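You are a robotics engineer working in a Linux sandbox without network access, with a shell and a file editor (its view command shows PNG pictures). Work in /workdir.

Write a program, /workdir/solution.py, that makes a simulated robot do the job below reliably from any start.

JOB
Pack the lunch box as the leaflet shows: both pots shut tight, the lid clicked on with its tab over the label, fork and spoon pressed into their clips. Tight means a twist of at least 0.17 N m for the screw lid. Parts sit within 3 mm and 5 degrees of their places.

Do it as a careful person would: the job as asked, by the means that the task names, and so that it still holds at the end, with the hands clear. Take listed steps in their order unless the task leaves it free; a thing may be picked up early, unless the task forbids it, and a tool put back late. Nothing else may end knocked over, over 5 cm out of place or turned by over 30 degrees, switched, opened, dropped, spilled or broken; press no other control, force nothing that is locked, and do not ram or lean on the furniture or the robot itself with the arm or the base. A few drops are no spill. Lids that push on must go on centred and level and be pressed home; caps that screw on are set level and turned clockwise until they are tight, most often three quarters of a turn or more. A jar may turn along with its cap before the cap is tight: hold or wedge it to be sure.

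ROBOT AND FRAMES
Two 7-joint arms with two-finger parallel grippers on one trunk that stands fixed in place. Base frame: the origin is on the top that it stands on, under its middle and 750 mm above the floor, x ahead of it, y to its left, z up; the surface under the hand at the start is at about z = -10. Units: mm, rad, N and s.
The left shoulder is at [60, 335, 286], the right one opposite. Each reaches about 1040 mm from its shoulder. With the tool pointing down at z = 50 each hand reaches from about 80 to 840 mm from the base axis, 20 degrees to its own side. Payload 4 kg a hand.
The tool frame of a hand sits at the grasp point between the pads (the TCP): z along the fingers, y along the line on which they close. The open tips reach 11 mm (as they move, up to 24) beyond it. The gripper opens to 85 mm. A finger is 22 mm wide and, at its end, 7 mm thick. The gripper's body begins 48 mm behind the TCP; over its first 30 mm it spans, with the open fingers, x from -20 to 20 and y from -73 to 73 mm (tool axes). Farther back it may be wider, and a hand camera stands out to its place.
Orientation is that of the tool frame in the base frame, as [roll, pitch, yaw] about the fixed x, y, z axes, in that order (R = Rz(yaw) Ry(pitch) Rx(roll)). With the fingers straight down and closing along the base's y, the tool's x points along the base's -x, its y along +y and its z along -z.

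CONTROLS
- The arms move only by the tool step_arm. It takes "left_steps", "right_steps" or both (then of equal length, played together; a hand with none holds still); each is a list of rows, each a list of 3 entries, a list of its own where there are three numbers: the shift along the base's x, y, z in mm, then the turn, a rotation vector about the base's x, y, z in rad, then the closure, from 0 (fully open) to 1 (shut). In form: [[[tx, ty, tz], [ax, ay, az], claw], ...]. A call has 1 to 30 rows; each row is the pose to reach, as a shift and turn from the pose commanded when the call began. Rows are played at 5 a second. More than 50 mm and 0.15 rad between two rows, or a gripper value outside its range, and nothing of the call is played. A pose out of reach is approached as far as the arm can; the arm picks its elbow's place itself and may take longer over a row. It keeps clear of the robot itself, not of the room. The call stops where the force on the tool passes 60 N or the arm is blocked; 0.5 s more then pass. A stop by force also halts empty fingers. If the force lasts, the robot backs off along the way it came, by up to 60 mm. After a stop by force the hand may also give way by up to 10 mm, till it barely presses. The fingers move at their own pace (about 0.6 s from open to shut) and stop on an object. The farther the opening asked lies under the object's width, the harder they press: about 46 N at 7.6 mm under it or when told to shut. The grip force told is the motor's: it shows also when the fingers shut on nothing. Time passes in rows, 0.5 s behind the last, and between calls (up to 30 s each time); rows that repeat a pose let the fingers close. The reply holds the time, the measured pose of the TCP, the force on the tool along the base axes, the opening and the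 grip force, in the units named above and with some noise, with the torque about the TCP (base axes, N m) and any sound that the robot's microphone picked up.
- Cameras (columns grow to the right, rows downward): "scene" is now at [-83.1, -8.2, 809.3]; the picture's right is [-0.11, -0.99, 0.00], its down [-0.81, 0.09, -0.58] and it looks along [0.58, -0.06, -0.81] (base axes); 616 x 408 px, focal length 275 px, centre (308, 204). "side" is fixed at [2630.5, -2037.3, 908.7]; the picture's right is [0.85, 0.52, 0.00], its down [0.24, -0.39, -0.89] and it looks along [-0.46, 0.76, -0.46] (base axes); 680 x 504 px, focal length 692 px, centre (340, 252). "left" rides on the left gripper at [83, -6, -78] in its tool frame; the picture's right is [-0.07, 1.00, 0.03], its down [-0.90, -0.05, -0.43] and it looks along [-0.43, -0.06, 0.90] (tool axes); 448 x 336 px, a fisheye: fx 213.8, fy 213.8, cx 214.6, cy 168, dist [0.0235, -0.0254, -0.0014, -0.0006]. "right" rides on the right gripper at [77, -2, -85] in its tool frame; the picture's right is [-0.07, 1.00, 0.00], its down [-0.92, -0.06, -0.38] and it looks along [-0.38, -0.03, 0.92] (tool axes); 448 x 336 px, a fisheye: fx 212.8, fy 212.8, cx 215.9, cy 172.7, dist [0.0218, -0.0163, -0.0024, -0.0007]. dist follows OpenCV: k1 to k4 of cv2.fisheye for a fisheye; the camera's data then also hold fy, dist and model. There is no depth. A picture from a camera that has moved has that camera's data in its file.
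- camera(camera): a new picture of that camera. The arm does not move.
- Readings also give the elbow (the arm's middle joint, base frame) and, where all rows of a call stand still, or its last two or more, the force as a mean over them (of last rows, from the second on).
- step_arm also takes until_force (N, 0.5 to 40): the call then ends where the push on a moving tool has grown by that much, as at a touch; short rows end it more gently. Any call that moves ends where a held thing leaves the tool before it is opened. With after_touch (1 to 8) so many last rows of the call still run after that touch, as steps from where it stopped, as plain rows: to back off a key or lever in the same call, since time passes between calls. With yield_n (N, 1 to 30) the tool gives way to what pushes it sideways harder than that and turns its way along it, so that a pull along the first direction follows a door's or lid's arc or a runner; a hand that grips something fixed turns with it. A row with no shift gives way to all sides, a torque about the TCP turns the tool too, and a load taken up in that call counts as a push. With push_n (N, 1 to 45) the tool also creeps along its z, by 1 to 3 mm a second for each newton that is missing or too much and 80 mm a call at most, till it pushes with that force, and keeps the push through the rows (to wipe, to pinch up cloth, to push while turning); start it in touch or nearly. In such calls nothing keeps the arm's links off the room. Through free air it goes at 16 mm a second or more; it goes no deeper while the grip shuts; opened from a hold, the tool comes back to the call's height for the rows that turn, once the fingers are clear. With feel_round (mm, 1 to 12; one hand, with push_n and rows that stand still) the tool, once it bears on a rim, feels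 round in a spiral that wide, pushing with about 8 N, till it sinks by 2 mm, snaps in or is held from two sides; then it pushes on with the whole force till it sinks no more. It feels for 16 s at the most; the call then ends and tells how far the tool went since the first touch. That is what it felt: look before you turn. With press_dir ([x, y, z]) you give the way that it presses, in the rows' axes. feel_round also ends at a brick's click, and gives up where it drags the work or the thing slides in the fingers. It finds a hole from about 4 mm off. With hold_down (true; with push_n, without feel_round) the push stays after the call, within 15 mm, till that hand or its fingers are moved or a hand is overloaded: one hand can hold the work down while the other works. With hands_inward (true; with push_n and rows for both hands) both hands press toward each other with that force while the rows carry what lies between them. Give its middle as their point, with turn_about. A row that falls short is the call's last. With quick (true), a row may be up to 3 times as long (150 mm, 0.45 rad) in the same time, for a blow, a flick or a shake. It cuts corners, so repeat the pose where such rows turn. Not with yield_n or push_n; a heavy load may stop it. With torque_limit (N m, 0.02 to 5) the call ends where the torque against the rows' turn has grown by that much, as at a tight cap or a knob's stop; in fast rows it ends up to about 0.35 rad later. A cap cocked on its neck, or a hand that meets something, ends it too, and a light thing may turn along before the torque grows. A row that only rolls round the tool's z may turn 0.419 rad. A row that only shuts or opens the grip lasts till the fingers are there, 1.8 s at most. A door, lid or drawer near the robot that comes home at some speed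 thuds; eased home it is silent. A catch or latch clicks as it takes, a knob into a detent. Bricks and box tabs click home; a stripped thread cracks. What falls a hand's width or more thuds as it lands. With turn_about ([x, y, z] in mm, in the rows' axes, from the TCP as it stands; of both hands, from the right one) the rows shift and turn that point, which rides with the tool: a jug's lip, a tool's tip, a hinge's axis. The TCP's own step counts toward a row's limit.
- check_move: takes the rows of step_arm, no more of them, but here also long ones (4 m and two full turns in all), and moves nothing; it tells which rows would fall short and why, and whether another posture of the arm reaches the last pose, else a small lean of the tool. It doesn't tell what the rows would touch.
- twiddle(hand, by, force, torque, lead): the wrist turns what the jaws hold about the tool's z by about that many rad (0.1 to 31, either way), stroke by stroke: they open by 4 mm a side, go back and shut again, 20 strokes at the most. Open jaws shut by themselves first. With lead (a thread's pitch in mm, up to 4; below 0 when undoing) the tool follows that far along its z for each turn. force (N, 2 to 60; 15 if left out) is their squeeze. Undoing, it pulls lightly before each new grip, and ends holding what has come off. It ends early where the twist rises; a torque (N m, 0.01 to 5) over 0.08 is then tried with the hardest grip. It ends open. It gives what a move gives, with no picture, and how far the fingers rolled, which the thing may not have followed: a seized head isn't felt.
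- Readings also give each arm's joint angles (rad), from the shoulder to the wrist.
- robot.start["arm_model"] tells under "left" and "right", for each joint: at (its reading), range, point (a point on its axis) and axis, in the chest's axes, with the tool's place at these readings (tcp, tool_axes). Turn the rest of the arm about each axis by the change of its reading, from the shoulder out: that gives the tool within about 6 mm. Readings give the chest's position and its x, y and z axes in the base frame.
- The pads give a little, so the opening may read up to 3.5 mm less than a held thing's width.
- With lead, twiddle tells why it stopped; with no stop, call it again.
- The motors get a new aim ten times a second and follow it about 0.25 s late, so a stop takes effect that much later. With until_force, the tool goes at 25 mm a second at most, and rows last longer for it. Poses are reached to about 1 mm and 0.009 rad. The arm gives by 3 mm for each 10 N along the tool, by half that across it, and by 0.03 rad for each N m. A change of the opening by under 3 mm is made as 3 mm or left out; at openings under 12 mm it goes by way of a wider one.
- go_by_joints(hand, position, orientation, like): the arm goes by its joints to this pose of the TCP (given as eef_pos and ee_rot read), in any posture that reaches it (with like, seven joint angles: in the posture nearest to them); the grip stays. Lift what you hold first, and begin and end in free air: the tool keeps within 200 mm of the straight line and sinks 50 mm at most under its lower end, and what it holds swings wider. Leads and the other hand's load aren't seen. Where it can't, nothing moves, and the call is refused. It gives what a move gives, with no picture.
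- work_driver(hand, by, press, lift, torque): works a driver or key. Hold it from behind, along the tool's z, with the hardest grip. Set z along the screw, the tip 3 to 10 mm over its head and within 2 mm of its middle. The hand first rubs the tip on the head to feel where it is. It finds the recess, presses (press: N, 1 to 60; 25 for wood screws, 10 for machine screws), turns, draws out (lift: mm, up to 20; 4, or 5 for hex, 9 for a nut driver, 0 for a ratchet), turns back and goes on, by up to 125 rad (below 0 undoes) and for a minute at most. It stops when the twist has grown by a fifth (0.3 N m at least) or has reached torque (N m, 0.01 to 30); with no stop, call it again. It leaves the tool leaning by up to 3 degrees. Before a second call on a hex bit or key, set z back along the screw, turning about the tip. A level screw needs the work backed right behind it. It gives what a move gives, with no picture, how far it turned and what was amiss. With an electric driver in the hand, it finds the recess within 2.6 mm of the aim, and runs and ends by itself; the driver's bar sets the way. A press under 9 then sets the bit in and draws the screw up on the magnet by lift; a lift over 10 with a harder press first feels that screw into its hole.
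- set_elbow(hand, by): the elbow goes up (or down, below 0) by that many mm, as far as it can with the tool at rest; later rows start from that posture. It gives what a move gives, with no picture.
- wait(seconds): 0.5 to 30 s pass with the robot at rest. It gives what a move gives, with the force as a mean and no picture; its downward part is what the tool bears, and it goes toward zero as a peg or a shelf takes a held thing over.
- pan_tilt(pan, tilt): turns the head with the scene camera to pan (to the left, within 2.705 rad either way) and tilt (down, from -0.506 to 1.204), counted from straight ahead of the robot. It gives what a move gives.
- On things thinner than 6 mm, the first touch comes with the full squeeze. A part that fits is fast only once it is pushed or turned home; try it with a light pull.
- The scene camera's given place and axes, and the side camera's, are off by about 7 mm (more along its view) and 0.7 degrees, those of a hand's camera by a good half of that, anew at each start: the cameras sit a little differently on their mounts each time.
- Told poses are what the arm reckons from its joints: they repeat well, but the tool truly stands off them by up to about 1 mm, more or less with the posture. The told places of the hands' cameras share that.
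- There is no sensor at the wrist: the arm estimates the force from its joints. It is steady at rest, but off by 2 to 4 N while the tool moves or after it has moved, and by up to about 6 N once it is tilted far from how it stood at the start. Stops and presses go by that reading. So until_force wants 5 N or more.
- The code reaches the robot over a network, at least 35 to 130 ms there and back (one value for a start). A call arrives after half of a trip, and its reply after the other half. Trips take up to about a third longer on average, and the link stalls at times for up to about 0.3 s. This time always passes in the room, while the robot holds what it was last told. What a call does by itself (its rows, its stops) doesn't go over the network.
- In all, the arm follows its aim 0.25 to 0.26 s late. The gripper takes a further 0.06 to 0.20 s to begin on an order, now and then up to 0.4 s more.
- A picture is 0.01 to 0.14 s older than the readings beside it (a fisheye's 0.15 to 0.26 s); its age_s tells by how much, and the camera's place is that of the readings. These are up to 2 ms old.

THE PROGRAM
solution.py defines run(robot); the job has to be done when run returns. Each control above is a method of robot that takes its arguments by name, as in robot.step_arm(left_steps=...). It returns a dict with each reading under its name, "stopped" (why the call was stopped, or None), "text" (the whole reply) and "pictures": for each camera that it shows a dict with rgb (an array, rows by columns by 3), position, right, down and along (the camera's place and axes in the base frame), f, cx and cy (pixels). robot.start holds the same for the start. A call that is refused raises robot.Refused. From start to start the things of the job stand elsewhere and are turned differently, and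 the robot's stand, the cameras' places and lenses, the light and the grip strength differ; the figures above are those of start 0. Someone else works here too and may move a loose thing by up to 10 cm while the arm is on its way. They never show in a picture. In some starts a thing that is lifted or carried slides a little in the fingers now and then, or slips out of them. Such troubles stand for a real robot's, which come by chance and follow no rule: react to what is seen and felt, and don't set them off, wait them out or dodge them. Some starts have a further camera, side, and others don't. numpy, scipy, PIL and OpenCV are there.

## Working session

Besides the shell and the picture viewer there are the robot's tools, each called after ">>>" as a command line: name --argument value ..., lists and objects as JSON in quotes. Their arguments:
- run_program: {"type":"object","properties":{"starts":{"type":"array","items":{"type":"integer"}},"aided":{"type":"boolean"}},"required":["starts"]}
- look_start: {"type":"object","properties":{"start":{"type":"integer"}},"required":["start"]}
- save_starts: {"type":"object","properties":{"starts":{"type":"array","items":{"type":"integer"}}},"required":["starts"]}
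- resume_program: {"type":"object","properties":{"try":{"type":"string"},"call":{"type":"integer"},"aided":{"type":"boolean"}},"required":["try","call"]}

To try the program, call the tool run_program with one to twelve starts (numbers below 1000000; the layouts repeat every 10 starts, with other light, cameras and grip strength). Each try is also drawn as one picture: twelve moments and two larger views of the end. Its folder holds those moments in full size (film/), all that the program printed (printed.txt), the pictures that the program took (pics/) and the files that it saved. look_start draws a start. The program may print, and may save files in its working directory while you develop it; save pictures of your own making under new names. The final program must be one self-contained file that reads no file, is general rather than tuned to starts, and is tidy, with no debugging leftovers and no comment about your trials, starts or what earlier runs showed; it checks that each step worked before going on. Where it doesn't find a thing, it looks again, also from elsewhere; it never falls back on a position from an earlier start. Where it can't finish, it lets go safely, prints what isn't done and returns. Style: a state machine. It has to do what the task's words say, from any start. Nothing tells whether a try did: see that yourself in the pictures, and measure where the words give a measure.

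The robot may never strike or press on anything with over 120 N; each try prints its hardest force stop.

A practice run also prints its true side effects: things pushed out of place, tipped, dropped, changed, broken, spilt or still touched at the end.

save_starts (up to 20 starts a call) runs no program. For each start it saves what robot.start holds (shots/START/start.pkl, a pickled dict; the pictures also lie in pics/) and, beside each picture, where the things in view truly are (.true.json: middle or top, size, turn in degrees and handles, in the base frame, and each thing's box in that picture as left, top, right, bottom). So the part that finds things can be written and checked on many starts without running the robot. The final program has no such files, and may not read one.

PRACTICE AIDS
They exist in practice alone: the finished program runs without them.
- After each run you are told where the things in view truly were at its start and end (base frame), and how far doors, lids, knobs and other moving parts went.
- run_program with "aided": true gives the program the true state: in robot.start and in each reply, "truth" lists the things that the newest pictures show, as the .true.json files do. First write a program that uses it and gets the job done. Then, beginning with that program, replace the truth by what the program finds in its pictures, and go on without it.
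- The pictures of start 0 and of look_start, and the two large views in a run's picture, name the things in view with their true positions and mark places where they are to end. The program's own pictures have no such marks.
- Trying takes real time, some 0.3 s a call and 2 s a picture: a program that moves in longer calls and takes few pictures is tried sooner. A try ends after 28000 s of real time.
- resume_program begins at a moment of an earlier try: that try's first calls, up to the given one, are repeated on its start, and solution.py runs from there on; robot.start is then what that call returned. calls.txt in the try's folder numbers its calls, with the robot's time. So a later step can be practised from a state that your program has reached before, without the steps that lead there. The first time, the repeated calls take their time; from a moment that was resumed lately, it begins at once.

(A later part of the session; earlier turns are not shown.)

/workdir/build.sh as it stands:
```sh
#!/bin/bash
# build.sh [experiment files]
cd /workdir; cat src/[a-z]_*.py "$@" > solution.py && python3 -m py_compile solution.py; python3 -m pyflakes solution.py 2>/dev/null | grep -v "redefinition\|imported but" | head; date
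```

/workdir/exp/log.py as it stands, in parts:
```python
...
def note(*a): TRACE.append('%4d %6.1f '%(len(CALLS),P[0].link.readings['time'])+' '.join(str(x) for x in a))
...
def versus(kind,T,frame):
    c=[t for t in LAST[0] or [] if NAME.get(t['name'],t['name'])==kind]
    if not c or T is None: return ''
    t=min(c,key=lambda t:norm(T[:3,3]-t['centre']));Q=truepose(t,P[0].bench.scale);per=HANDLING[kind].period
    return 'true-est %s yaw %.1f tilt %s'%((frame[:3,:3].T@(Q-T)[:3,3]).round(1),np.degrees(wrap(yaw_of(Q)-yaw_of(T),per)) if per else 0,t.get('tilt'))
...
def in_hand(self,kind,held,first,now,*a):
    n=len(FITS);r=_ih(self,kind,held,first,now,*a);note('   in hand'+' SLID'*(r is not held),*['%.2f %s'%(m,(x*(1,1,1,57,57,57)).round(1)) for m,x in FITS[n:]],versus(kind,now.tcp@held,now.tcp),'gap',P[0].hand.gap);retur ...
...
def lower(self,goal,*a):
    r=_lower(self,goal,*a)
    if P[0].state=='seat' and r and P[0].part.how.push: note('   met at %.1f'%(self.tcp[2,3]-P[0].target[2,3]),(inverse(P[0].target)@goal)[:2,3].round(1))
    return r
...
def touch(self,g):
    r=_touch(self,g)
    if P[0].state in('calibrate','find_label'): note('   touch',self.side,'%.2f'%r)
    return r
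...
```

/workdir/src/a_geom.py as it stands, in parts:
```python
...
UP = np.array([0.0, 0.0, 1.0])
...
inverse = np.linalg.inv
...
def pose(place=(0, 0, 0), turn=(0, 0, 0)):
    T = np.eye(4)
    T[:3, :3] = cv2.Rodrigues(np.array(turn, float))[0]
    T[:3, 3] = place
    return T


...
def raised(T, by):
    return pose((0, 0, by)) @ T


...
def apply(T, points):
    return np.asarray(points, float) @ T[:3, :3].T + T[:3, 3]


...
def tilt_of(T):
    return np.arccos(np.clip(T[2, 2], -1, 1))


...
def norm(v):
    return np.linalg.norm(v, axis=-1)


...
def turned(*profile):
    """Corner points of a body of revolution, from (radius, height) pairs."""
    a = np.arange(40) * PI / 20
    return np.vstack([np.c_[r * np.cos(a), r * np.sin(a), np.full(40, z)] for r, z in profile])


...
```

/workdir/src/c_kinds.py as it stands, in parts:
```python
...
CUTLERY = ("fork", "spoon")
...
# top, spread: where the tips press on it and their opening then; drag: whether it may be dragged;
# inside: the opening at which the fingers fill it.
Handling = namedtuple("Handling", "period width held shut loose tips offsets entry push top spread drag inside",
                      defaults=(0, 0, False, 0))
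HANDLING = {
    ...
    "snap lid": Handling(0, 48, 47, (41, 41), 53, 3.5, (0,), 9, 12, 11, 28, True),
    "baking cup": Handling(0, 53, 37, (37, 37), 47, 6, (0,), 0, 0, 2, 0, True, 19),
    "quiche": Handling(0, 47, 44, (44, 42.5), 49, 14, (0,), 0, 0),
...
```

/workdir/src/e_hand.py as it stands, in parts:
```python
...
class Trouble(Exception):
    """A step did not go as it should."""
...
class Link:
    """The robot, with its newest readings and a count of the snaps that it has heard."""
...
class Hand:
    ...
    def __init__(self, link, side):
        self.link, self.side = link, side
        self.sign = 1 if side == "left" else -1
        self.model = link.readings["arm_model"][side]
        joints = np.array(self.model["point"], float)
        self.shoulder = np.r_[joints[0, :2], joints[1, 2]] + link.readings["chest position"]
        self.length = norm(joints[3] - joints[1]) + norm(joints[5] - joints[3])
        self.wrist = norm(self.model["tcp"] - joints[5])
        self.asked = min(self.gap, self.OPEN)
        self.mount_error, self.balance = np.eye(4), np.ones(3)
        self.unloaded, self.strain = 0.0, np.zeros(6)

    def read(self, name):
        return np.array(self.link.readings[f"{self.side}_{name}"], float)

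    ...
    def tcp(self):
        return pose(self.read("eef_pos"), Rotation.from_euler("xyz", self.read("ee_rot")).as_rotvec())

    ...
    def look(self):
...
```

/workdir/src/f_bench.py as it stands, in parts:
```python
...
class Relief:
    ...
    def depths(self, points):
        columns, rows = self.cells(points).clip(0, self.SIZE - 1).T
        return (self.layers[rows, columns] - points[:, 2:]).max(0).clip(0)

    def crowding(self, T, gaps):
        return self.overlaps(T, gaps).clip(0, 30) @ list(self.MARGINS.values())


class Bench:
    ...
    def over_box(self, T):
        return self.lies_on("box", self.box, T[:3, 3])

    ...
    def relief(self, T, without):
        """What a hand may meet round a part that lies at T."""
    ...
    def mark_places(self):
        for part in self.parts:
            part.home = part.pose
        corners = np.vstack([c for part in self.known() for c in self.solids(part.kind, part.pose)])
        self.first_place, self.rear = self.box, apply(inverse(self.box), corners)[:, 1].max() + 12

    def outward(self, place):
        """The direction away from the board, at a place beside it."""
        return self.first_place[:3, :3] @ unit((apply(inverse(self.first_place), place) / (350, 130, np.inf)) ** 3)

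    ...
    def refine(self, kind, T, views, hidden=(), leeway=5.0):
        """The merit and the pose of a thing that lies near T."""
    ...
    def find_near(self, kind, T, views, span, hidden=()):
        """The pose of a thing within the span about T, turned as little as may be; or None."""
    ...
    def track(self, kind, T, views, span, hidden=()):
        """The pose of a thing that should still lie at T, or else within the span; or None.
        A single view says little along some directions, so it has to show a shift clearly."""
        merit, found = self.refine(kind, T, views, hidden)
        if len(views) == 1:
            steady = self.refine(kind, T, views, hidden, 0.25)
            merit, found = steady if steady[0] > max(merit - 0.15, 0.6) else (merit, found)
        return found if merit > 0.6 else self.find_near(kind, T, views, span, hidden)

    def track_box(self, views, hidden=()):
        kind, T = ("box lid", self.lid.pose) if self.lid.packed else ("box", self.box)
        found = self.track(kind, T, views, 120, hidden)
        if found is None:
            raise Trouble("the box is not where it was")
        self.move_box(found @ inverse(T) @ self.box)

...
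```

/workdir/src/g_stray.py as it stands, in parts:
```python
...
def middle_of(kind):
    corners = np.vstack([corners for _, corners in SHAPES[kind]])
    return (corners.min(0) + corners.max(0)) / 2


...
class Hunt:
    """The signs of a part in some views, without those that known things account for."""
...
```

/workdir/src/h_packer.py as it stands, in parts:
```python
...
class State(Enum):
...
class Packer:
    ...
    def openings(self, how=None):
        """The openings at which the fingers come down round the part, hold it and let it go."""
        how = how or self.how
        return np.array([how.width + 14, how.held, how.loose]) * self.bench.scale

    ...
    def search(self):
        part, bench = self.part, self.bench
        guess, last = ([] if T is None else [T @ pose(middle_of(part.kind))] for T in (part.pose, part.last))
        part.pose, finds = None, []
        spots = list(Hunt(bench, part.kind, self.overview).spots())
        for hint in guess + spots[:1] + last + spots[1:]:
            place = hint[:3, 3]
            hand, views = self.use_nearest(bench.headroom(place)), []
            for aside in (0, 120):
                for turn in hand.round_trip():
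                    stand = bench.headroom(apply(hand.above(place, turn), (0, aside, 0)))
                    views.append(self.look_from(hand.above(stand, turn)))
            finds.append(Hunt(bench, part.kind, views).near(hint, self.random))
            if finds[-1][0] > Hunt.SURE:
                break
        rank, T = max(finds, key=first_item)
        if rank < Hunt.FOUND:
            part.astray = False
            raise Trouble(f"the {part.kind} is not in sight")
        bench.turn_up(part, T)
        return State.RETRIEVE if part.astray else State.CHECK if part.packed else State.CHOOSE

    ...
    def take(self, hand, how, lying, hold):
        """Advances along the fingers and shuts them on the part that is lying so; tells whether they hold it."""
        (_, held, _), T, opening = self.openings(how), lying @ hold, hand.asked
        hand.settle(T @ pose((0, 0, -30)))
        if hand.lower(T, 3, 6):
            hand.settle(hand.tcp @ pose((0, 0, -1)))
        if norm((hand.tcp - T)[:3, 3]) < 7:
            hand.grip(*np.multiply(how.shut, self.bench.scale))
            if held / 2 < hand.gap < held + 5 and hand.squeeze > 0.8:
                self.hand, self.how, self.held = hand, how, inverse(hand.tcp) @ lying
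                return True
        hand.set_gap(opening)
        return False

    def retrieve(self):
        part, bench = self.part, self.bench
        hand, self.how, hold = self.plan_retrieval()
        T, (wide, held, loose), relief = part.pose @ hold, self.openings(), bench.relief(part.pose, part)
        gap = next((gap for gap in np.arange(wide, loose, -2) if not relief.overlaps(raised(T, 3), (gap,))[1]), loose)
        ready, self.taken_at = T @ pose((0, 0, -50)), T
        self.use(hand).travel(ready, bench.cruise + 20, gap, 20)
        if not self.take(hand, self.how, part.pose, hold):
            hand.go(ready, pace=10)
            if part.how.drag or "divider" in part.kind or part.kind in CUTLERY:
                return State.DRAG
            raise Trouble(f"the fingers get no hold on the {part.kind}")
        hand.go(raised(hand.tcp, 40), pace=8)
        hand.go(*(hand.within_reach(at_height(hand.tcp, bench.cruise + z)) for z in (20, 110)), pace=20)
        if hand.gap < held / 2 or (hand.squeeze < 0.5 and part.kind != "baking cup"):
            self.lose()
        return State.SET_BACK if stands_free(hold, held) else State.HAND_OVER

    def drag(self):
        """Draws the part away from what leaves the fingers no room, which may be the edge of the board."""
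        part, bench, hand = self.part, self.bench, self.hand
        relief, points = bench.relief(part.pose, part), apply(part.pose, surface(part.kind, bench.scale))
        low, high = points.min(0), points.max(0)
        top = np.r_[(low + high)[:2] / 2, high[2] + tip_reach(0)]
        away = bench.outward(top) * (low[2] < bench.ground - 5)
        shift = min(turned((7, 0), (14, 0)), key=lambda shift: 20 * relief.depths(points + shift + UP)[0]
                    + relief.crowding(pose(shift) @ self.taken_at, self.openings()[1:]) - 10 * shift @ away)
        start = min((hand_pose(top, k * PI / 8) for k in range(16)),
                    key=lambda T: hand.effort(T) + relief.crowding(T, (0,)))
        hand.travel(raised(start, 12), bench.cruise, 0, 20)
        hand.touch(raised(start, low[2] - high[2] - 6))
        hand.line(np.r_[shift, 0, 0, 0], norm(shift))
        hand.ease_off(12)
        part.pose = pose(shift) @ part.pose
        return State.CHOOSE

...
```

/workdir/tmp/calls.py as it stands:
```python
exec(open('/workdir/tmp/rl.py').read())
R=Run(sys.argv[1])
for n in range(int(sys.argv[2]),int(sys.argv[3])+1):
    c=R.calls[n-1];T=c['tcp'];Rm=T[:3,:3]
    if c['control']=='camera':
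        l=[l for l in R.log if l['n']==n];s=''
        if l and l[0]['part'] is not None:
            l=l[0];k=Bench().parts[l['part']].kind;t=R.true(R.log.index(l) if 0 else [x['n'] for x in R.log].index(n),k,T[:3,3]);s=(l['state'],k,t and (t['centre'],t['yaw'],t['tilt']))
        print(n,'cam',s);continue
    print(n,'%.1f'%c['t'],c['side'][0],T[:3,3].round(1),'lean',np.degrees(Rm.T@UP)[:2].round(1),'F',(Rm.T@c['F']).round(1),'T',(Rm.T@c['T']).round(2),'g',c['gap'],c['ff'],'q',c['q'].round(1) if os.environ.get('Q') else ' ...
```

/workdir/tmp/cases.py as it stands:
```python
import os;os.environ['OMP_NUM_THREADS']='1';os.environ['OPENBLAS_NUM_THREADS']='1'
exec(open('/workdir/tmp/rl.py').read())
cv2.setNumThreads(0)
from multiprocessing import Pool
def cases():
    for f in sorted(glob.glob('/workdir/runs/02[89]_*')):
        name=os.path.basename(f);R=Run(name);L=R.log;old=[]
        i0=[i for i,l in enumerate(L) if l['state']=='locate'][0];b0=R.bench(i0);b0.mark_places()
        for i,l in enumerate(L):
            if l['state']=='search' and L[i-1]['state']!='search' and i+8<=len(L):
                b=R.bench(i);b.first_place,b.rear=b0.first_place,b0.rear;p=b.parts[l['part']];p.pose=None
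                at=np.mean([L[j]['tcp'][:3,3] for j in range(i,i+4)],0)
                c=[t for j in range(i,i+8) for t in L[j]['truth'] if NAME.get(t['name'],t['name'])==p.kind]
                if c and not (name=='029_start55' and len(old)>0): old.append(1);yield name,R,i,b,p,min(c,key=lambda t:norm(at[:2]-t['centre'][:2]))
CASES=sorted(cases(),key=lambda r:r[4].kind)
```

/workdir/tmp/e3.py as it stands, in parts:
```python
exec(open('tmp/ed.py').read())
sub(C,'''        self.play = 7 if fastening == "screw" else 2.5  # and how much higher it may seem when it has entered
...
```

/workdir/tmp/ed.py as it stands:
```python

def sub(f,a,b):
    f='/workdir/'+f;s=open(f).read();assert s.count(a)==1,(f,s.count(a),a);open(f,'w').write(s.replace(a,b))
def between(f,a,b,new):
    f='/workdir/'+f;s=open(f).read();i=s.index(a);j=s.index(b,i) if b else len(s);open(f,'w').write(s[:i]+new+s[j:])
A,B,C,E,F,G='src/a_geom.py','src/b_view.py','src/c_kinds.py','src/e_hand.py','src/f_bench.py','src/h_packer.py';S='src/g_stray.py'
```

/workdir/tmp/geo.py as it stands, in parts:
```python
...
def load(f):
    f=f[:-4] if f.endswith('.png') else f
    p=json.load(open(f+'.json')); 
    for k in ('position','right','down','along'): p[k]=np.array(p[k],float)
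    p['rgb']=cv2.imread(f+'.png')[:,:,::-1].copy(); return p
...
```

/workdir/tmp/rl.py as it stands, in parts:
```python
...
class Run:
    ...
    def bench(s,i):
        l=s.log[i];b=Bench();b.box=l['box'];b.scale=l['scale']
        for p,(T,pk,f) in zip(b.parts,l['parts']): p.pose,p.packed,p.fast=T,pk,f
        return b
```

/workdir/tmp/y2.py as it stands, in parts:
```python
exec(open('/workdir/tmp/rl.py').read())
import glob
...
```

View /workdir/tmp/m.png

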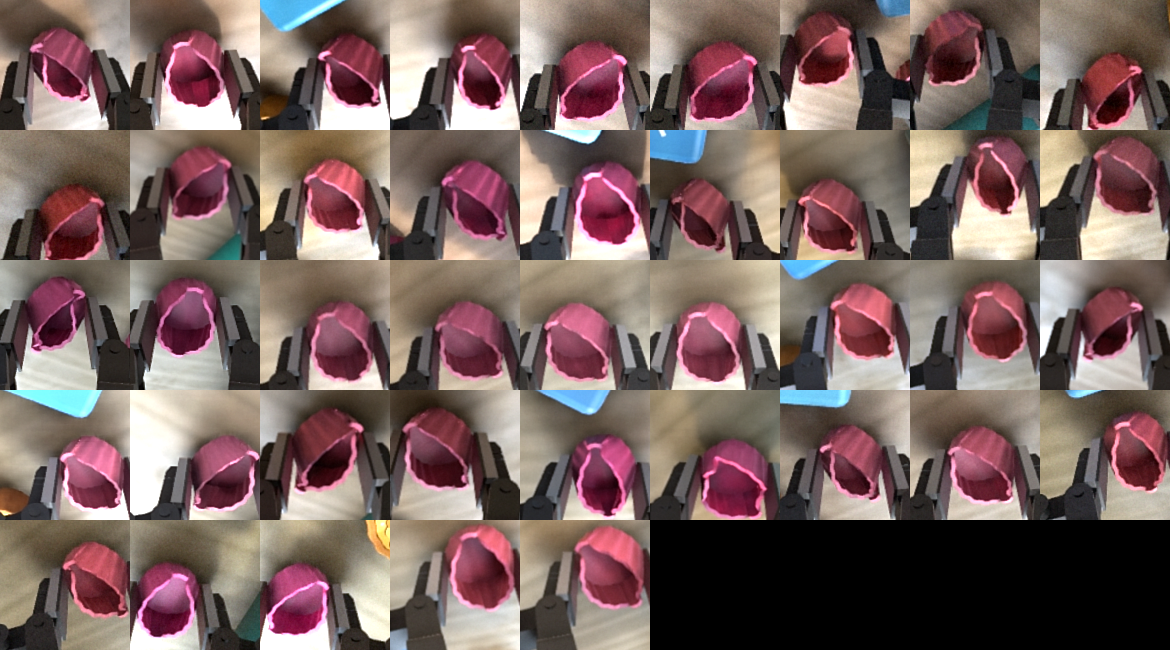

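```bash
cd /workdir && ls exp; cat exp/only.py | head -30; cat tmp/rl.py; cat tmp/x5.py | head -40; sed -n 484,489p runs/036_start80/calls.txt | cut -c1-120
```

```text
collect.py
drops.py
drops2.py
drops3.py
e1.py
e2.py
e3.py
e4.py
e5.py
e6.py
lib.py
log.py
only.py
rim.py
soft.py
stop.py

ONLY=[0,1,2,11,7,9,12,4]
_leaflet=leaflet
def leaflet():
    L=_leaflet();return [L[k] for k in ONLY]+[p for k,p in enumerate(L) if k not in ONLY]
_choose=Packer.choose
def choose(self):
    s=_choose(self)
    return State.FINISH if self.part and self.bench.parts.index(self.part)>=len(ONLY) else s
Packer.choose=choose
import sys;sys.path.insert(0,'/workdir/tmp')
exec(open('/workdir/tmp/dev.py').read())
from PIL import Image
import os
class Run:
    def __init__(s,name):
        s.name=name;d=loadrun(name);s.log=d['log'];s.calls=d['calls'];s.start=d['start']
        s.files=sorted(glob.glob(f'/workdir/runs/{name}/pics/*.png'),key=lambda f:int(os.path.basename(f).split('_')[0]))
        s.hand=[f for f in s.files if ('left' in f or 'right' in f) and not os.path.basename(f).startswith('000')]
    def view(s,i,M=None):
        l=s.log[i];pic=dict(l['pic']);pic['rgb']=np.array(Image.open(s.hand[i]).convert('RGB'))
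        return hview(dict(l,pic=pic),l['M'] if M is None else M,l['bal'])
    def true(s,i,kind,near=None):
        l=s.log[i];c=[t for t in l['truth'] or [] if NAME.get(t['name'],t['name'])==kind or (kind=='box' and t['name']=='lunch box')]
        if not c: return None
        return c[0] if near is None else min(c,key=lambda t:norm(np.array(t['centre'])[:2]-near[:2]))
    def bench(s,i):
        l=s.log[i];b=Bench();b.box=l['box'];b.scale=l['scale']
        for p,(T,pk,f) in zip(b.parts,l['parts']): p.pose,p.packed,p.fast=T,pk,f
        return b
exec(open('/workdir/tmp/cases.py').read())
st=pickle.load(open('/workdir/shots/0/start.pkl','rb'))
class Rb: start=st
def job(n):
    name,R,i,b,p,t=CASES[n];rng=np.random.default_rng(n);t0=time.time()
    S=list(Hunt(b,p.kind,[R.view(j) for j in range(i-8,i)]).spots());k=int(np.argmin([norm(s[:2]-t['centre'][:2]) for s in S]))
    V=[R.view(j) for j in range(i,i+8)];H=Hunt(b,p.kind,V)
    rank,T=H.near(S[k],rng);C=T@inverse(H.origin)
    if abs(np.degrees(tilt_of(T))-t['tilt'])>12 or norm(C[:3,3]-t['centre'])>6: return '%d %s BAD s%d r%.2f e%.0f'%(n,p.kind[:5],norm(S[k][:2]-t['centre'][:2]),rank,norm(C[:3,3]-t['centre']))
    pk=Packer(Rb());pk.bench=b;pk.part=p;p.tries=0;p.astray=True;b.turn_up(p,T)
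    if not p.astray: return '%d %s %s'%(n,p.kind[:5],'packed' if p.packed else 'stands')
    t0=time.time()
    try: hand,how,hold=pk.plan_retrieval()
    except Trouble: return '%d %s NOWAY'%(n,p.kind[:5])
    G=T@hold;ov=b.relief(T,p).overlaps(G,pk.openings(how)[1:])
    return '%d %s t%d l%d a%d w%d ov%.0f %s %.0fs'%(n,p.kind[:5],t['tilt'],np.degrees(PI-tilt_of(G)),np.degrees(PI-tilt_of(hold)),how.width,ov[0],'' if stands_free(hold,how.held*b.scale) else 'HO',time.time()-t0)
with Pool(2) as pool: print(' | '.join(pool.map(job,[int(a) for a in sys.argv[1:]] or range(len(CASES)),1)))
484 742.2 s camera
485 744.5 s step_arm
486 747.3 s step_arm
487 747.7 s camera
488 751.0 s step_arm
489 751.4 s camera
```

```bash
cd /workdir && cat > tmp/mkresume.py <<'EOF'
# mkresume.py RUN CALL -> exp/resume.py ; goes on with TAKE_STOCK from the first logged picture after CALL
exec(open('/workdir/tmp/rl.py').read())
import base64,zlib
R=Run(sys.argv[1]);n=int(sys.argv[2]);l=next(l for l in R.log if l['n']>n)
first=next(x for x in R.log if x['state']=='locate')
hands={s:[(x['M'],x['bal']) for x in R.log if x['side']==s][-1] for s in('left','right')}
st=pickle.load(open('/workdir/shots/0/start.pkl','rb'))
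D=dict(box=l['box'],scale=l['scale'],parts=l['parts'],part=l['part'],first=(first['box'],first['parts']),hands=hands,model=st['arm_model'])
open('/workdir/exp/resume.py','w').write('''
import base64
D=pickle.loads(zlib.decompress(base64.b64decode(%r)))
_li=Link.__init__
def li(self,robot): _li(self,robot);self.readings.setdefault('arm_model',D['model'])
Link.__init__=li
def find_box(self):
    b=self.bench;b.scale=D['scale'];b.box=D['first'][0]
    for p,(T,k,f) in zip(b.parts,D['first'][1]): p.pose=T
    b.mark_places();b.box=D['box']
    for p,(T,k,f) in zip(b.parts,D['parts']): p.pose,p.packed,p.fast=T,k,f
    for h in self.hands: h.mount_error,h.balance=D['hands'][h.side]
    self.hand=min(self.hands,key=lambda h:h.tcp[2,3])
    self.part=b.parts[D['part']];self.part.astray=not self.part.packed;self.part.tries=1;self.ready=True;self.looks=1
    return State.TAKE_STOCK
Packer.find_box=find_box
_ch=Packer.choose
def choose(self):
    s=_ch(self)
    return State.FINISH if self.bench.parts.index(self.part)>D['part'] and not self.part.astray else s
Packer.choose=choose
_tu=Bench.turn_up
def turn_up(self,p,T):
    _tu(self,p,T);C=apply(T,middle_of(p.kind)*self.scale)
    note('@ found',p.kind,apply(inverse(self.box),C).round(),'axis',(self.box[:3,:3].T@T[:3,2]).round(1),versus(p.kind,T,self.box),'astray'*int(p.astray))
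Bench.turn_up=turn_up
'''%base64.b64encode(zlib.compress(pickle.dumps(D))))
EOF
cat > tmp/e4.py <<'EOF'
exec(open('tmp/ed.py').read())
sub(G,'''            if part.how.drag or "divider" in part.kind or part.kind in CUTLERY:
                return State.DRAG
            raise Trouble(f"the fingers get no hold on the {part.kind}")
''','''            return State.DRAG
''')
sub(G,'''"""Draws the part away from what leaves the fingers no room, which may be the edge of the board."""''',
'''"""Draws the part away from what leaves the fingers no room, which may be the edge of the board.
        One that stands on edge is drawn so that it tips onto its underside."""''')
sub(G,'''        away = bench.outward(top) * (low[2] < bench.ground - 5)
        shift = min(turned((7, 0), (14, 0)), key=lambda shift: 20 * relief.depths(points + shift + UP)[0]
                    + relief.crowding(pose(shift) @ self.taken_at, self.openings()[1:]) - 10 * shift @ away)
''','''        away = bench.outward(top) * (low[2] < bench.ground - 5)
        shift = min(turned((7, 0), (14, 0)), key=lambda shift: 20 * relief.depths(points + shift + UP)[0]
                    + relief.crowding(pose(shift) @ self.taken_at, self.openings()[1:]) - 10 * shift @ away)
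        axis = part.pose[:3, 2] * (1, 1, 0)
        if norm(axis) > 0.9 and high[2] - low[2] > 3.2 * middle_of(part.kind)[2]:
            shift = min(-26 * axis, 26 * axis, key=lambda shift: relief.depths(points + shift / 2)[0] > 20)
''')
sub(G,'''        hand.touch(raised(start, low[2] - high[2] - 6))
''','''        if part.kind == "baking cup" and tilt_of(part.pose) > 0.6:  # too soft to be felt
            hand.lower(raised(start, -5), 2, 6)
        else:
            hand.touch(raised(start, low[2] - high[2] - 6))
''')
sub(G,'''One that stands on edge is drawn so that it tips onto its underside.''','''One that stands on edge is tipped over, onto its underside where there is room for that.''')
EOF
python tmp/e4.py && python tmp/mkresume.py 036_start80 487 && ./build.sh exp/log.py exp/resume.py && python -c "import solution"
```

```text
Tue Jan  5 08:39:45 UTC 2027
```

>>> resume_program --try "036_start80" --call 487 --aided true

```text
start 80: the program ran to its end; ended at 1229 s after 223 calls; force stops 0; side effects: none; picture: runs/037_start80/film.png
truly, at the start (base frame, mm): long divider middle [362.0, -115.0, 21.0], turned -71.0 degrees; short divider middle [607.0, -219.0, 21.0], turned 76.0 degrees; short divider middle [596.0, -10.0, 21.0], turned -85.0 degrees; dip pot middle [364.0, 30.0, 19.0], turned 94.0 degrees; raisin pot middle [422.0, 194.0, 19.0], turned -100.0 degrees; baking cup middle [517.0, 42.0, 13.0], turned 94.0 degrees; mini quiche middle [580.0, 109.0, 15.0], turned -102.0 degrees; baking cup middle [511.0, 125.0, 13.0], turned 94.0 degrees; mini quiche middle [368.0, 103.0, 15.0], turned -149.0 degrees; clementine middle [483.0, 206.0, 21.0], turned 29.0 degrees; ice pack middle [349.0, 205.0, 14.0], turned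 -12.0 degrees; snap lid middle [422.0, 49.0, 7.0], turned -153.0 degrees; screw lid middle [438.0, 110.0, 7.0], turned 60.0 degrees; lunch box lid middle [460.0, -374.0, 16.0], turned -86.0 degrees; lunch fork middle [574.0, -383.0, 13.0], turned -76.0 degrees; lunch spoon middle [628.0, -373.0, 13.0], turned 94.0 degrees
truly, at the end (base frame, mm): long divider middle [473.0, -67.0, 25.0], turned -80.0 degrees; short divider middle [467.0, -32.0, 25.0], turned 10.0 degrees; short divider middle [479.0, -101.0, 25.0], turned -170.0 degrees; dip pot middle [456.0, -150.0, 23.0], turned 103.0 degrees; raisin pot middle [525.0, -133.0, 23.0], turned -56.0 degrees; baking cup middle [509.0, 76.0, 13.0], turned 89.0 degrees; mini quiche middle [580.0, 109.0, 15.0], turned -102.0 degrees; baking cup middle [505.0, 31.0, 29.0], turned 12.0 degrees; mini quiche middle [368.0, 103.0, 15.0], turned -149.0 degrees; clementine middle [483.0, 206.0, 21.0], turned 29.0 degrees; ice pack middle [349.0, 205.0, 14.0], turned -12.0 degrees; snap lid middle [456.0, -150.0, 38.0], turned 156.0 degrees; screw lid middle [525.0, -133.0, 38.0], turned -8.0 degrees; lunch box lid middle [460.0, -373.0, 16.0], turned -86.0 degrees; lunch fork middle [574.0, -383.0, 13.0], turned -76.0 degrees; lunch spoon middle [628.0, -373.0, 13.0], turned 94.0 degrees
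[223] Not done: baking cup, baking cup, quiche, quiche, ice pack, clementine, box lid, fork, spoon
```

```bash
cd /workdir && cat runs/037_start80/trace.txt | cut -c1-150; python tmp/calls.py 037_start80 36 56 | cut -c1-140;  python tmp/calls.py 037_start80 74 92 | cut -c1-140
```

```text
  17  778.8 take_stock [('baking cup', '')]
  17  778.8 == SEARCH baking cup
  33  816.0 @ found baking cup [ 92. -37.  27.] axis [-1.  -0.1  0.2] true-est [-12.6  -1.4  -7.9] yaw 0.0 tilt 80 astray
  33  816.0 search left m 23 43 43 42 43 28 30 22 31 32 48 49 35
  47  845.4 retrieve right 
  51  858.9 drag right 
  51  858.9 == SEARCH baking cup
  68  886.8 @ found baking cup [ 91. -45.  27.] axis [-1.  -0.1  0.2] true-est [-12.   -1.2  -8.2] yaw 0.0 tilt 80 astray
  68  886.8 search right m 9 41 96 42 46 29 46 27 41 40 46 48 35
  81  915.3 retrieve left 
  86  931.5 drag left 
  86  931.5 == SEARCH baking cup
 103  960.3 @ found baking cup [ 92. -49.  26.] axis [-1.  -0.   0.1] true-est [-12.2  -1.2  -8. ] yaw 0.0 tilt 82 astray
 103  960.3 search left m 9 45 46 45 37 30 33 20 34 35 52 50 34
 116  987.4 retrieve right 
 120 1001.1 drag right 
 120 1001.1 == SEARCH baking cup
 137 1029.1 @ found baking cup [114. -50.  26.] axis [-1.  -0.   0.1] true-est [-12.5  -0.9  -7.9] yaw 0.0 tilt 81 astray
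 137 1029.1 search right m 69 32 37 23 38 22 24 23 28 28 37 31 30
 148 1050.8 retrieve right 
 153 1066.1 drag right 
 153 1066.1 == SEARCH baking cup
 188 1145.2 @ found baking cup [137. -47.  27.] axis [-1.  -0.1  0.1] true-est [-12.4  -1.5  -8.2] yaw 0.0 tilt 80 astray
 188 1145.2 search right m 68 37 39 37 36 23 31 24 28 29 35 32 24
 199 1173.8 retrieve left 
 203 1186.8 drag left 
 203 1186.8 == SEARCH baking cup
 221 1220.2 @ found baking cup [202. -42.  10.] axis [-0.  0.  1.] true-est [0.2 0.4 1.4] yaw 0.0 tilt 0 
 221 1220.2 search left m 64 77 77 77 50 77 54 31 33 30 33 32 30
 221 1220.2 == FINISH baking cup
 223 1229.4 >>> Not done: baking cup, baking cup, quiche, quiche, ice pack, clementine, box lid, fork, spoon
 223 1229.4 finish left 
36 832.4 r [ 512.8 -116.8  155.3] lean [4.2 7.3] F [-0.  -1.6 -0.3] T [-0.24  0.04  0.07] g 47.4 0.1 q  n 21  
37 834.4 r [504.1 -53.2  99. ] lean [5.  8.3] F [ 1.5 -2.1 -0.8] T [-0.34 -0.22 -0.02] g 47.4 0.0 q  n 7  
38 835.3 r [507.8 -51.2  80. ] lean [5.  8.5] F [ 1.4 -2.4  0.2] T [-0.43 -0.13 -0.03] g 47.4 0.1 q  n 2  
39 836.2 r [507.9 -50.9  81.2] lean [5.4 9. ] F [-0.2 -2.4 -0.9] T [-0.45  0.08 -0.02] g 47.4 0.1 q  n 1  
40 836.9 r [507.5 -51.8  79.5] lean [4.9 8.2] F [ 1.  -1.5 -0.6] T [-0.28 -0.06  0.01] g 47.4 0.0 q  n 1  
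41 839.1 r [509.7 -49.   64.6] lean [5.1 8.6] F [ 0.3 -1.8 -1. ] T [-0.31 -0.01  0.01] g 47.4 0.4 q  n 10 6 row 8 (right hand): the force on
42 840.4 r [509.9 -49.   64.6] lean [5.1 8.6] F [ 0.  -1.8 -1.2] T [-0.3  -0.    0.02] g 47.4 0.5 q  n 8 6 row 4 (right hand): the force on 
43 841.2 r [509.1 -49.   65.4] lean [5.2 8.6] F [ 0.  -1.9  0.7] T [-0.33  0.05  0.08] g 47.4 0.0 q  n 1  
44 841.9 r [510.2 -49.4  65.7] lean [5.1 8.6] F [-0. -2.  1.] T [-0.29  0.01  0.1 ] g 47.4 0.0 q  n 1  
45 842.7 r [510.2 -49.3  65.8] lean [5.1 8.6] F [-0.1 -2.   1. ] T [-0.29  0.02  0.09] g 47.4 0.0 q  n 1  
46 843.8 r [510.1 -49.3  65.7] lean [5.1 8.6] F [-0.  -2.   1.1] T [-0.3   0.02  0.09] g 47.4 0.0 q  n 3  
47 845.4 r [504.2 -52.6  99.3] lean [5.2 8.7] F [ 0.4 -2.6  0.7] T [-0.29 -0.03  0.05] g 47.4 0.0 q  n 5  
48 849.5 r [513.7 -36.5  90.7] lean [-0.1 -0.1] F [-1.5 -1.9 -0.7] T [-0.3   0.19  0.05] g 0.0 33.0 q  n 17  
49 851.8 r [513.6 -35.6  73.7] lean [-0.1 -0.1] F [-1.2 -1.2 -0.4] T [-0.06  0.15  0.07] g 0.0 32.7 q  n 9 6  
50 857.5 r [517.  -60.6  74.2] lean [-0.  -0.1] F [-1.6 -1.   0.3] T [-0.11  0.17 -0.04] g 0.0 32.9 q  n 26  
51 858.9 r [517.2 -60.5  86. ] lean [-0.  -0.1] F [-1.6 -1.3  0.9] T [-0.22  0.24  0.05] g 0.0 33.4 q  n 4  
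52 860.5 r [517.3 -60.5 114.4] lean [-0.  -0.1] F [-2.  -1.   1.4] T [-0.17  0.15  0.16] g 0.0 33.1 q  n 3  
53 864.4 r [516.2 -60.7 125.3] lean [-0.2 -0.2] F [-0.4  1.3  0.4] T [0.15 0.02 0.07] g 85.1 0.1 q  n 17  
54 cam ('search', 'baking cup', ([521.0, -36.0, 29.0], 19.0, 80))
55 867.8 r [516.2 -60.6 126.4] lean [0.1 0.2] F [-0.9 -0.2  0.6] T [-0.04  0.06  0.01] g 85.1 0.0 q  n 12  
56 cam ('search', 'baking cup', ([521.0, -36.0, 29.0], 19.0, 80))
74 906.1 l [510.4 -51.6  82.3] lean [ 4.6 12.8] F [0.7 1.6 0.3] T [ 0.12  0.15 -0.33] g 47.4 0.1 q  n 1  
75 908.9 l [515.6 -49.2  60.8] lean [ 5.  12.9] F [0.2 1.3 1. ] T [ 0.13  0.09 -0.33] g 47.4 0.5 q  n 11 6 row 11 (left hand): the force on 
76 910.2 l [516.  -49.3  60.9] lean [ 4.9 12.8] F [0.2 0.3 1.1] T [-0.04  0.15 -0.32] g 47.4 0.0 q  n 4 6 row 4 (left hand): the force on th
77 910.9 l [515.3 -49.2  61.8] lean [ 4.9 12.8] F [-0.1  1.1  2.4] T [ 0.04  0.26 -0.29] g 47.4 0.0 q  n 1  
78 911.6 l [516.3 -49.1  61.7] lean [ 4.9 12.8] F [-0.4  1.1  1. ] T [ 0.15  0.28 -0.24] g 47.4 0.0 q  n 1  
79 912.4 l [515.2 -49.2  61.6] lean [ 4.9 12.8] F [-0.3  1.5  1.9] T [ 0.15  0.24 -0.23] g 47.4 0.0 q  n 1  
80 913.5 l [515.2 -49.3  61.6] lean [ 4.9 12.8] F [-0.4  1.5  1.6] T [ 0.16  0.23 -0.23] g 47.4 0.0 q  n 3  
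81 915.3 l [506.4 -54.9 102.6] lean [ 4.8 12.8] F [0.6 2.1 1. ] T [ 0.23  0.28 -0.17] g 47.4 0.1 q  n 6  
82 920.3 l [521.6 -36.3 113.4] lean [0.5 0.6] F [ 1.7 -1.6  0.1] T [-0.23 -0.34 -0.13] g 0.0 33.2 q  n 21  
83 922.0 l [522.6 -35.1  90.3] lean [0.1 0. ] F [-0.  -1.1 -1.3] T [-0.06  0.07 -0.09] g 0.0 32.9 q  n 5  
84 924.4 l [522.3 -35.5  74.4] lean [0.1 0. ] F [-0.4 -1.   1. ] T [ 0.    0.01 -0.24] g 0.0 33.1 q  n 9 6  
85 930.1 l [526.  -61.1  73.9] lean [-0.  0.] F [0.2 0.1 0.8] T [ 0.18 -0.2  -0.31] g 0.0 32.7 q  n 26  
86 931.5 l [526.1 -61.2  86.3] lean [0.1 0. ] F [ 0.3 -0.7  0.8] T [ 0.01 -0.21 -0.2 ] g 0.0 32.8 q  n 4  
87 933.0 l [526.2 -60.9 113.2] lean [0.1 0. ] F [1.2 0.1 1.6] T [-0.09 -0.28 -0.16] g 0.0 33.0 q  n 3  
88 936.9 l [523.4 -59.8 126.7] lean [-0.1 -0.3] F [-1.2 -0.8 -0.6] T [-0.16  0.17 -0.11] g 85.1 0.0 q  n 17  
89 cam ('search', 'baking cup', ([525.0, -35.0, 29.0], 18.0, 82))
90 940.3 l [524.  -60.5 126. ] lean [0.  0.3] F [-1.4 -1.6 -0. ] T [-0.36  0.21 -0.39] g 85.1 0.1 q  n 12  
91 cam ('search', 'baking cup', ([525.0, -35.0, 29.0], 18.0, 82))
92 943.9 l [523.1 -60.1 126.3] lean [ 0.  -0.2] F [1.6 0.9 1.2] T [ 0.22 -0.46 -0.32] g 85.1 0.1 q  n 13  
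```

```bash
cd /workdir && cat > tmp/e5.py <<'EOF'
exec(open('tmp/ed.py').read())
sub(G,'''        if part.kind == "baking cup" and tilt_of(part.pose) > 0.6:  # too soft to be felt
            hand.lower(raised(start, -5), 2, 6)
        else:
            hand.touch(raised(start, low[2] - high[2] - 6))
''','''        hand.touch(raised(start, low[2] - high[2] - 6))
''')
sub(G,'''            shift = min(-26 * axis, 26 * axis, key=lambda shift: relief.depths(points + shift / 2)[0] > 20)
''','''            shift = min(-24 * axis, 24 * axis, key=lambda shift: relief.depths(points.mean(0)[None] + shift)[3])
''')
sub(G,'''        if norm((hand.tcp - T)[:3, 3]) < 7:
''','''        if norm((hand.tcp - T)[:3, 3]) < (20 if self.part.kind == "baking cup" else 7):
''')
sub(C,"Handling(0, 53, 37, (37, 37)","Handling(0, 53, 37, (37, 30)")
sub(G,'''            finds.append(Hunt(''','''            if bench.over_box(hint) and part is not bench.lid:
                bench.track_box(views)
            finds.append(Hunt(''')
EOF
python tmp/e5.py && ./build.sh exp/log.py exp/resume.py && python -c "import solution"
```

```text
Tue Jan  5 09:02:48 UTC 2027
```

>>> resume_program --try "036_start80" --call 487 --aided true

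```text
start 80: the program ran to its end; ended at 1386 s after 318 calls; force stops 0; side effects: none; picture: runs/038_start80/film.png
truly, at the start (base frame, mm): long divider middle [362.0, -115.0, 21.0], turned -71.0 degrees; short divider middle [607.0, -219.0, 21.0], turned 76.0 degrees; short divider middle [596.0, -10.0, 21.0], turned -85.0 degrees; dip pot middle [364.0, 30.0, 19.0], turned 94.0 degrees; raisin pot middle [422.0, 194.0, 19.0], turned -100.0 degrees; baking cup middle [517.0, 42.0, 13.0], turned 94.0 degrees; mini quiche middle [580.0, 109.0, 15.0], turned -102.0 degrees; baking cup middle [511.0, 125.0, 13.0], turned 94.0 degrees; mini quiche middle [368.0, 103.0, 15.0], turned -149.0 degrees; clementine middle [483.0, 206.0, 21.0], turned 29.0 degrees; ice pack middle [349.0, 205.0, 14.0], turned -12.0 degrees; snap lid middle [422.0, 49.0, 7.0], turned -153.0 degrees; screw lid middle [438.0, 110.0, 7.0], turned 60.0 degrees; lunch box lid middle [460.0, -374.0, 16.0], turned -86.0 degrees; lunch fork middle [574.0, -383.0, 13.0], turned -76.0 degrees; lunch spoon middle [628.0, -373.0, 13.0], turned 94.0 degrees
truly, at the end (base frame, mm): long divider middle [493.0, -42.0, 25.0], turned -76.0 degrees; short divider middle [485.0, -9.0, 25.0], turned 14.0 degrees; short divider middle [502.0, -77.0, 25.0], turned -166.0 degrees; dip pot middle [488.0, -127.0, 23.0], turned 112.0 degrees; raisin pot middle [559.0, -107.0, 23.0], turned -57.0 degrees; baking cup middle [507.0, 98.0, 13.0], turned 93.0 degrees; mini quiche middle [580.0, 109.0, 15.0], turned -102.0 degrees; baking cup middle [504.0, 54.0, 29.0], turned 21.0 degrees; mini quiche middle [368.0, 103.0, 15.0], turned -149.0 degrees; clementine middle [483.0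, 207.0, 21.0], turned 29.0 degrees; ice pack middle [349.0, 205.0, 14.0], turned -12.0 degrees; snap lid middle [488.0, -127.0, 38.0], turned 165.0 degrees; screw lid middle [559.0, -107.0, 38.0], turned -9.0 degrees; lunch box lid middle [460.0, -373.0, 16.0], turned -86.0 degrees; lunch fork middle [574.0, -383.0, 13.0], turned -76.0 degrees; lunch spoon middle [628.0, -373.0, 13.0], turned 94.0 degrees
[318] Not done: baking cup, baking cup, quiche, quiche, ice pack, clementine, box lid, fork, spoon
```

```bash
cd /workdir && cat runs/038_start80/trace.txt | cut -c1-150; python tmp/calls.py 038_start80 40 80 | grep -v "n [12]  $" | cut -c1-140
```

```text
  17  778.6 take_stock [('baking cup', '')]
  17  778.6 == SEARCH baking cup
  33  813.3 @ found baking cup [ 92. -37.  27.] axis [-1.  -0.   0.2] true-est [-12.5  -1.4  -7.9] yaw 0.0 tilt 80 astray
  33  813.3 search left m 81 23 43 43 43 42 27 27 23 31 32 49 50
  66  894.5 retrieve right 
  72  913.4 drag right 
  72  913.4 == SEARCH baking cup
  89  941.8 @ found baking cup [ 94. -34.  27.] axis [-1. -0.  0.] true-est [-13.   -1.3  -9.8] yaw 0.0 tilt 87 astray
  89  941.8 search right m 87 9 41 40 85 52 27 43 26 36 36 53 50
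 122  998.0 retrieve right 
 129 1014.2 drag right 
 129 1014.2 == SEARCH baking cup
 146 1042.0 @ found baking cup [119. -28.  26.] axis [-1.  -0.   0.1] true-est [-11.9  -1.5  -8.2] yaw 0.0 tilt 83 astray
 146 1042.0 search right m 67 35 31 37 28 33 23 23 19 26 28 34 24
 177 1097.2 retrieve left 
 185 1117.4 drag left 
 185 1117.4 == SEARCH baking cup
 204 1156.8 @ found baking cup [104. -32.  26.] axis [-1.  -0.1  0.1] true-est [-12.   -2.3  -6.6] yaw 0.0 tilt 81 astray
 204 1156.8 search left m 8 36 35 35 37 36 25 19 20 28 48 43 27
 237 1228.2 retrieve right 
 244 1247.2 drag right 
 244 1247.2 == SEARCH baking cup
 261 1275.5 @ found baking cup [146. -24.  28.] axis [-1.  -0.   0.1] true-est [-11.3  -1.9  -9.1] yaw 0.0 tilt 85 astray
 261 1275.5 search right m 20 75 37 36 41 25 28 24 25 30 40 31 26
 292 1331.6 retrieve left 
 299 1348.4 drag left 
 299 1348.4 == SEARCH baking cup
 316 1377.1 @ found baking cup [219. -53.  10.] axis [-0.  0.  1.] true-est [0.1 0.2 1.4] yaw 0.0 tilt 1 
 316 1377.1 search left m 26 76 76 76 50 76 50 35 31 32 32 37 33
 316 1377.1 == FINISH baking cup
 318 1386.3 >>> Not done: baking cup, baking cup, quiche, quiche, ice pack, clementine, box lid, fork, spoon
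 318 1386.3 finish left 
41 835.7 r [511.8 -48.7  60.7] lean [5.  4.8] F [ 1.3 -3.1  2.2] T [-0.37 -0.02  0.03] g 46.4 0.0 q  n 10 6 row 10 (right hand): the force o
42 837.2 r [512.3 -48.   58.4] lean [5.5 4.8] F [ 1.1 -2.2  1.8] T [-0.22  0.    0.06] g 46.7 0.1 q  n 4 6 row 4 (right hand): the force on 
43 838.4 r [513.2 -47.5  56.9] lean [5.  5.4] F [ 1.1 -2.8 -4.3] T [-0.27 -0.02  0.06] g 46.7 0.1 q  n 3 6  
44 844.3 r [512.5 -48.3  54.1] lean [5.  5.4] F [ 1.1 -1.7 -0.4] T [-0.18 -0.02  0.01] g 36.8 0.1 q  n 3  
45 845.5 r [512.5 -48.3  54.1] lean [5.  5.4] F [ 1.3 -1.7 -0.2] T [-0.19 -0.04  0.01] g 40.6 0.0 q  n 3  
46 851.4 r [512.5 -48.3  54.1] lean [5.  5.4] F [ 1.3 -1.7 -0.3] T [-0.18 -0.06  0.01] g 33.3 0.2 q  n 3  
47 852.8 r [512.5 -48.3  54. ] lean [5.  5.4] F [ 1.4 -1.7 -0.2] T [-0.17 -0.06  0.01] g 41.3 0.0 q  n 3  
48 854.5 r [512.6 -48.5  54. ] lean [5.  5.4] F [ 1.4 -1.7 -0.2] T [-0.16 -0.06  0.  ] g 35.5 0.5 q  n 3  
49 855.9 r [512.7 -48.2  54.1] lean [5.  5.4] F [ 1.1 -2.1  0. ] T [-0.19 -0.04  0.02] g 40.6 0.1 q  n 3  
50 857.4 r [512.8 -48.2  54.2] lean [5.  5.4] F [ 1. -2.  0.] T [-0.2  -0.01  0.04] g 34.9 0.2 q  n 3  
51 858.8 r [512.8 -48.2  54.2] lean [5.  5.4] F [ 0.9 -2.2  0.1] T [-0.21 -0.    0.04] g 41.6 0.1 q  n 3  
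52 860.1 r [512.8 -48.3  54.2] lean [5.  5.4] F [ 0.7 -2.1 -0. ] T [-0.22 -0.02  0.04] g 31.7 0.1 q  n 3  
53 861.5 r [512.8 -48.3  54.2] lean [5.  5.4] F [ 0.8 -1.9 -0.2] T [-0.18  0.    0.04] g 40.6 0.2 q  n 3  
54 863.2 r [512.2 -48.3  54.6] lean [5.1 5.1] F [ 0.8 -1.5 -0.4] T [-0.14 -0.02  0.03] g 33.6 0.0 q  n 3  
55 864.6 r [512.2 -48.3  54.6] lean [5.1 5.1] F [ 0.7 -1.3 -0.5] T [-0.13 -0.01  0.03] g 41.6 0.0 q  n 3  
56 865.9 r [512.3 -48.4  54.6] lean [5.  5.1] F [ 0.5 -1.1 -0.4] T [-0.12 -0.06  0.02] g 32.0 0.4 q  n 3  
57 867.3 r [512.3 -48.4  54.5] lean [5.  5.1] F [ 0.9 -1.3 -0.3] T [-0.12 -0.05  0.02] g 40.6 0.0 q  n 3  
58 873.2 r [512.3 -48.4  54.5] lean [5.  5.1] F [ 0.8 -1.2 -0.4] T [-0.13 -0.05  0.02] g 32.0 0.3 q  n 3  
59 874.5 r [512.3 -48.4  54.5] lean [5.  5.1] F [ 0.9 -1.3 -0.2] T [-0.13 -0.05  0.03] g 40.6 0.0 q  n 3  
60 880.5 r [512.3 -48.   54.5] lean [5.  5.1] F [ 1.1 -1.  -0.2] T [-0.1  -0.06  0.03] g 30.4 0.1 q  n 3  
61 881.8 r [512.3 -48.   54.5] lean [5.  5.1] F [ 1.1 -1.  -0.2] T [-0.09 -0.04  0.01] g 41.3 0.0 q  n 3  
62 887.8 r [512.3 -48.   54.5] lean [5.  5.1] F [ 1.1 -0.9 -0.2] T [-0.09 -0.05  0.02] g 28.5 0.3 q  n 3  
63 889.1 r [512.3 -48.   54.5] lean [5.  5.1] F [ 1.1 -1.  -0.1] T [-0.09 -0.05  0.03] g 41.3 0.1 q  n 3  
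64 891.0 r [512.4 -48.3  54.5] lean [5.  5.1] F [ 1.1 -1.   0.1] T [-0.08 -0.06  0.04] g 28.8 0.0 q  n 3  
65 892.5 r [512.4 -48.3  54.3] lean [5.  5.1] F [ 1.4 -0.8  0.8] T [-0.05 -0.09  0.03] g 46.4 0.2 q  n 3  
66 894.5 r [509.4 -52.8 103.2] lean [5.  5.2] F [ 0.4 -0.9  1.3] T [-0.07  0.04  0.11] g 46.7 0.1 q  n 7  
67 898.6 r [513.1 -35.5  90. ] lean [-0.  -0.2] F [-1.2 -0.5 -0.2] T [ 0.    0.17 -0.02] g 0.0 33.2 q  n 17  
68 904.5 r [513.5 -36.5  29.7] lean [ 0.  -0.2] F [-2.4  0.1 -1.7] T [0.02 0.17 0.01] g 0.0 31.3 q  n 27 6 row 27 (right hand): the force on
69 905.8 r [514.  -36.1  29.7] lean [ 0.  -0.2] F [-2.5 -0.3 -0.9] T [-0.05  0.23  0.04] g 0.0 30.9 q  n 4 6 row 4 (right hand): the force o
71 912.1 r [516.8 -57.7  29.6] lean [ 0.2 -0.1] F [ 0.7 -3.6 -3.4] T [-0.12 -0.13  0.09] g 0.0 30.6 q  n 24  
72 913.4 r [517.5 -60.3  41.2] lean [0.  0.1] F [-1.5 -0.4  1.8] T [0.07 0.12 0.1 ] g 0.0 33.0 q  n 4  
73 915.3 r [517.4 -59.5 113.8] lean [0.1 0.1] F [-0.9 -0.1  0.7] T [-0.02  0.15  0.08] g 0.0 32.8 q  n 5  
74 919.3 r [515.7 -58.2 126.5] lean [-0.1 -0.3] F [0.3 1.  1. ] T [ 0.09 -0.16  0.16] g 85.1 0.1 q  n 17  
75 cam ('search', 'baking cup', ([507.0, -31.0, 29.0], 17.0, 87))
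76 922.6 r [516.3 -58.8 126.7] lean [0.  0.3] F [-1.9  2.1 -0.5] T [0.25 0.21 0.08] g 85.1 0.0 q  n 12  
77 cam ('search', 'baking cup', ([507.0, -31.0, 29.0], 17.0, 87))
78 926.2 r [516.  -59.  125.5] lean [-0.   0.1] F [ 0.4 -1.8  1. ] T [-0.13 -0.02  0.09] g 85.1 0.1 q  n 13  
79 cam ('search', 'baking cup', ([507.0, -31.0, 29.0], 17.0, 87))
80 929.6 r [515.8 -58.6 126.8] lean [-0.  0.] F [ 1.5 -0.8  0.2] T [-0.11 -0.12 -0.  ] g 85.1 0.0 q  n 12  
```

```bash
cd /workdir && cat > tmp/e6.py <<'EOF'
exec(open('tmp/ed.py').read())
sub(C,"Handling(0, 53, 37, (37, 30)","Handling(0, 53, 37, (37, 37)")
sub(G,'''        if norm((hand.tcp - T)[:3, 3]) < (20 if self.part.kind == "baking cup" else 7):
''','''        if norm((hand.tcp - T)[:3, 3]) < (20 if how.soft else 7):
''')
sub(G,'''held + 5 and hand.squeeze > 0.8:''','''held + 5 and (how.soft or hand.squeeze > 0.8):''')
sub(G,'''        if hand.gap < held / 2 or (hand.squeeze < 0.5 and part.kind != "baking cup"):
''','''        if bench.in_hand(part.kind, self.held, grip_view, hand.look()) is None:
''')
sub(G,'''            return State.DRAG
''','''            return State.CHOOSE if part.how.soft and tilt_of(part.pose) > 0.6 else State.DRAG
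        grip_view = hand.look()
''')
sub(C,'''top spread drag inside",
                      defaults=(0, 0, False, 0))''','''top spread drag inside soft",
                      defaults=(0, 0, False, 0, False))''')
sub(C,"2, 0, True, 19),","2, 0, True, 19, True),")
sub(C,"the fingers fill it.","the fingers fill it; soft: whether it gives too easily to be felt.")
sub(F,'''        return found if merit > 0.6 else self.find_near(kind, T, views, span, hidden)
''','''        other = self.find_near(kind, T, views, span, hidden) if merit < 0.82 else None
        better = other is not None and self.refine(kind, other, views, hidden)[0] > merit + 0.15
        return other if better or merit < 0.6 else found
''')
EOF
python tmp/e6.py && ./build.sh exp/log.py exp/resume.py && python -c "import solution"
```

```text
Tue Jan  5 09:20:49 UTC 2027
```

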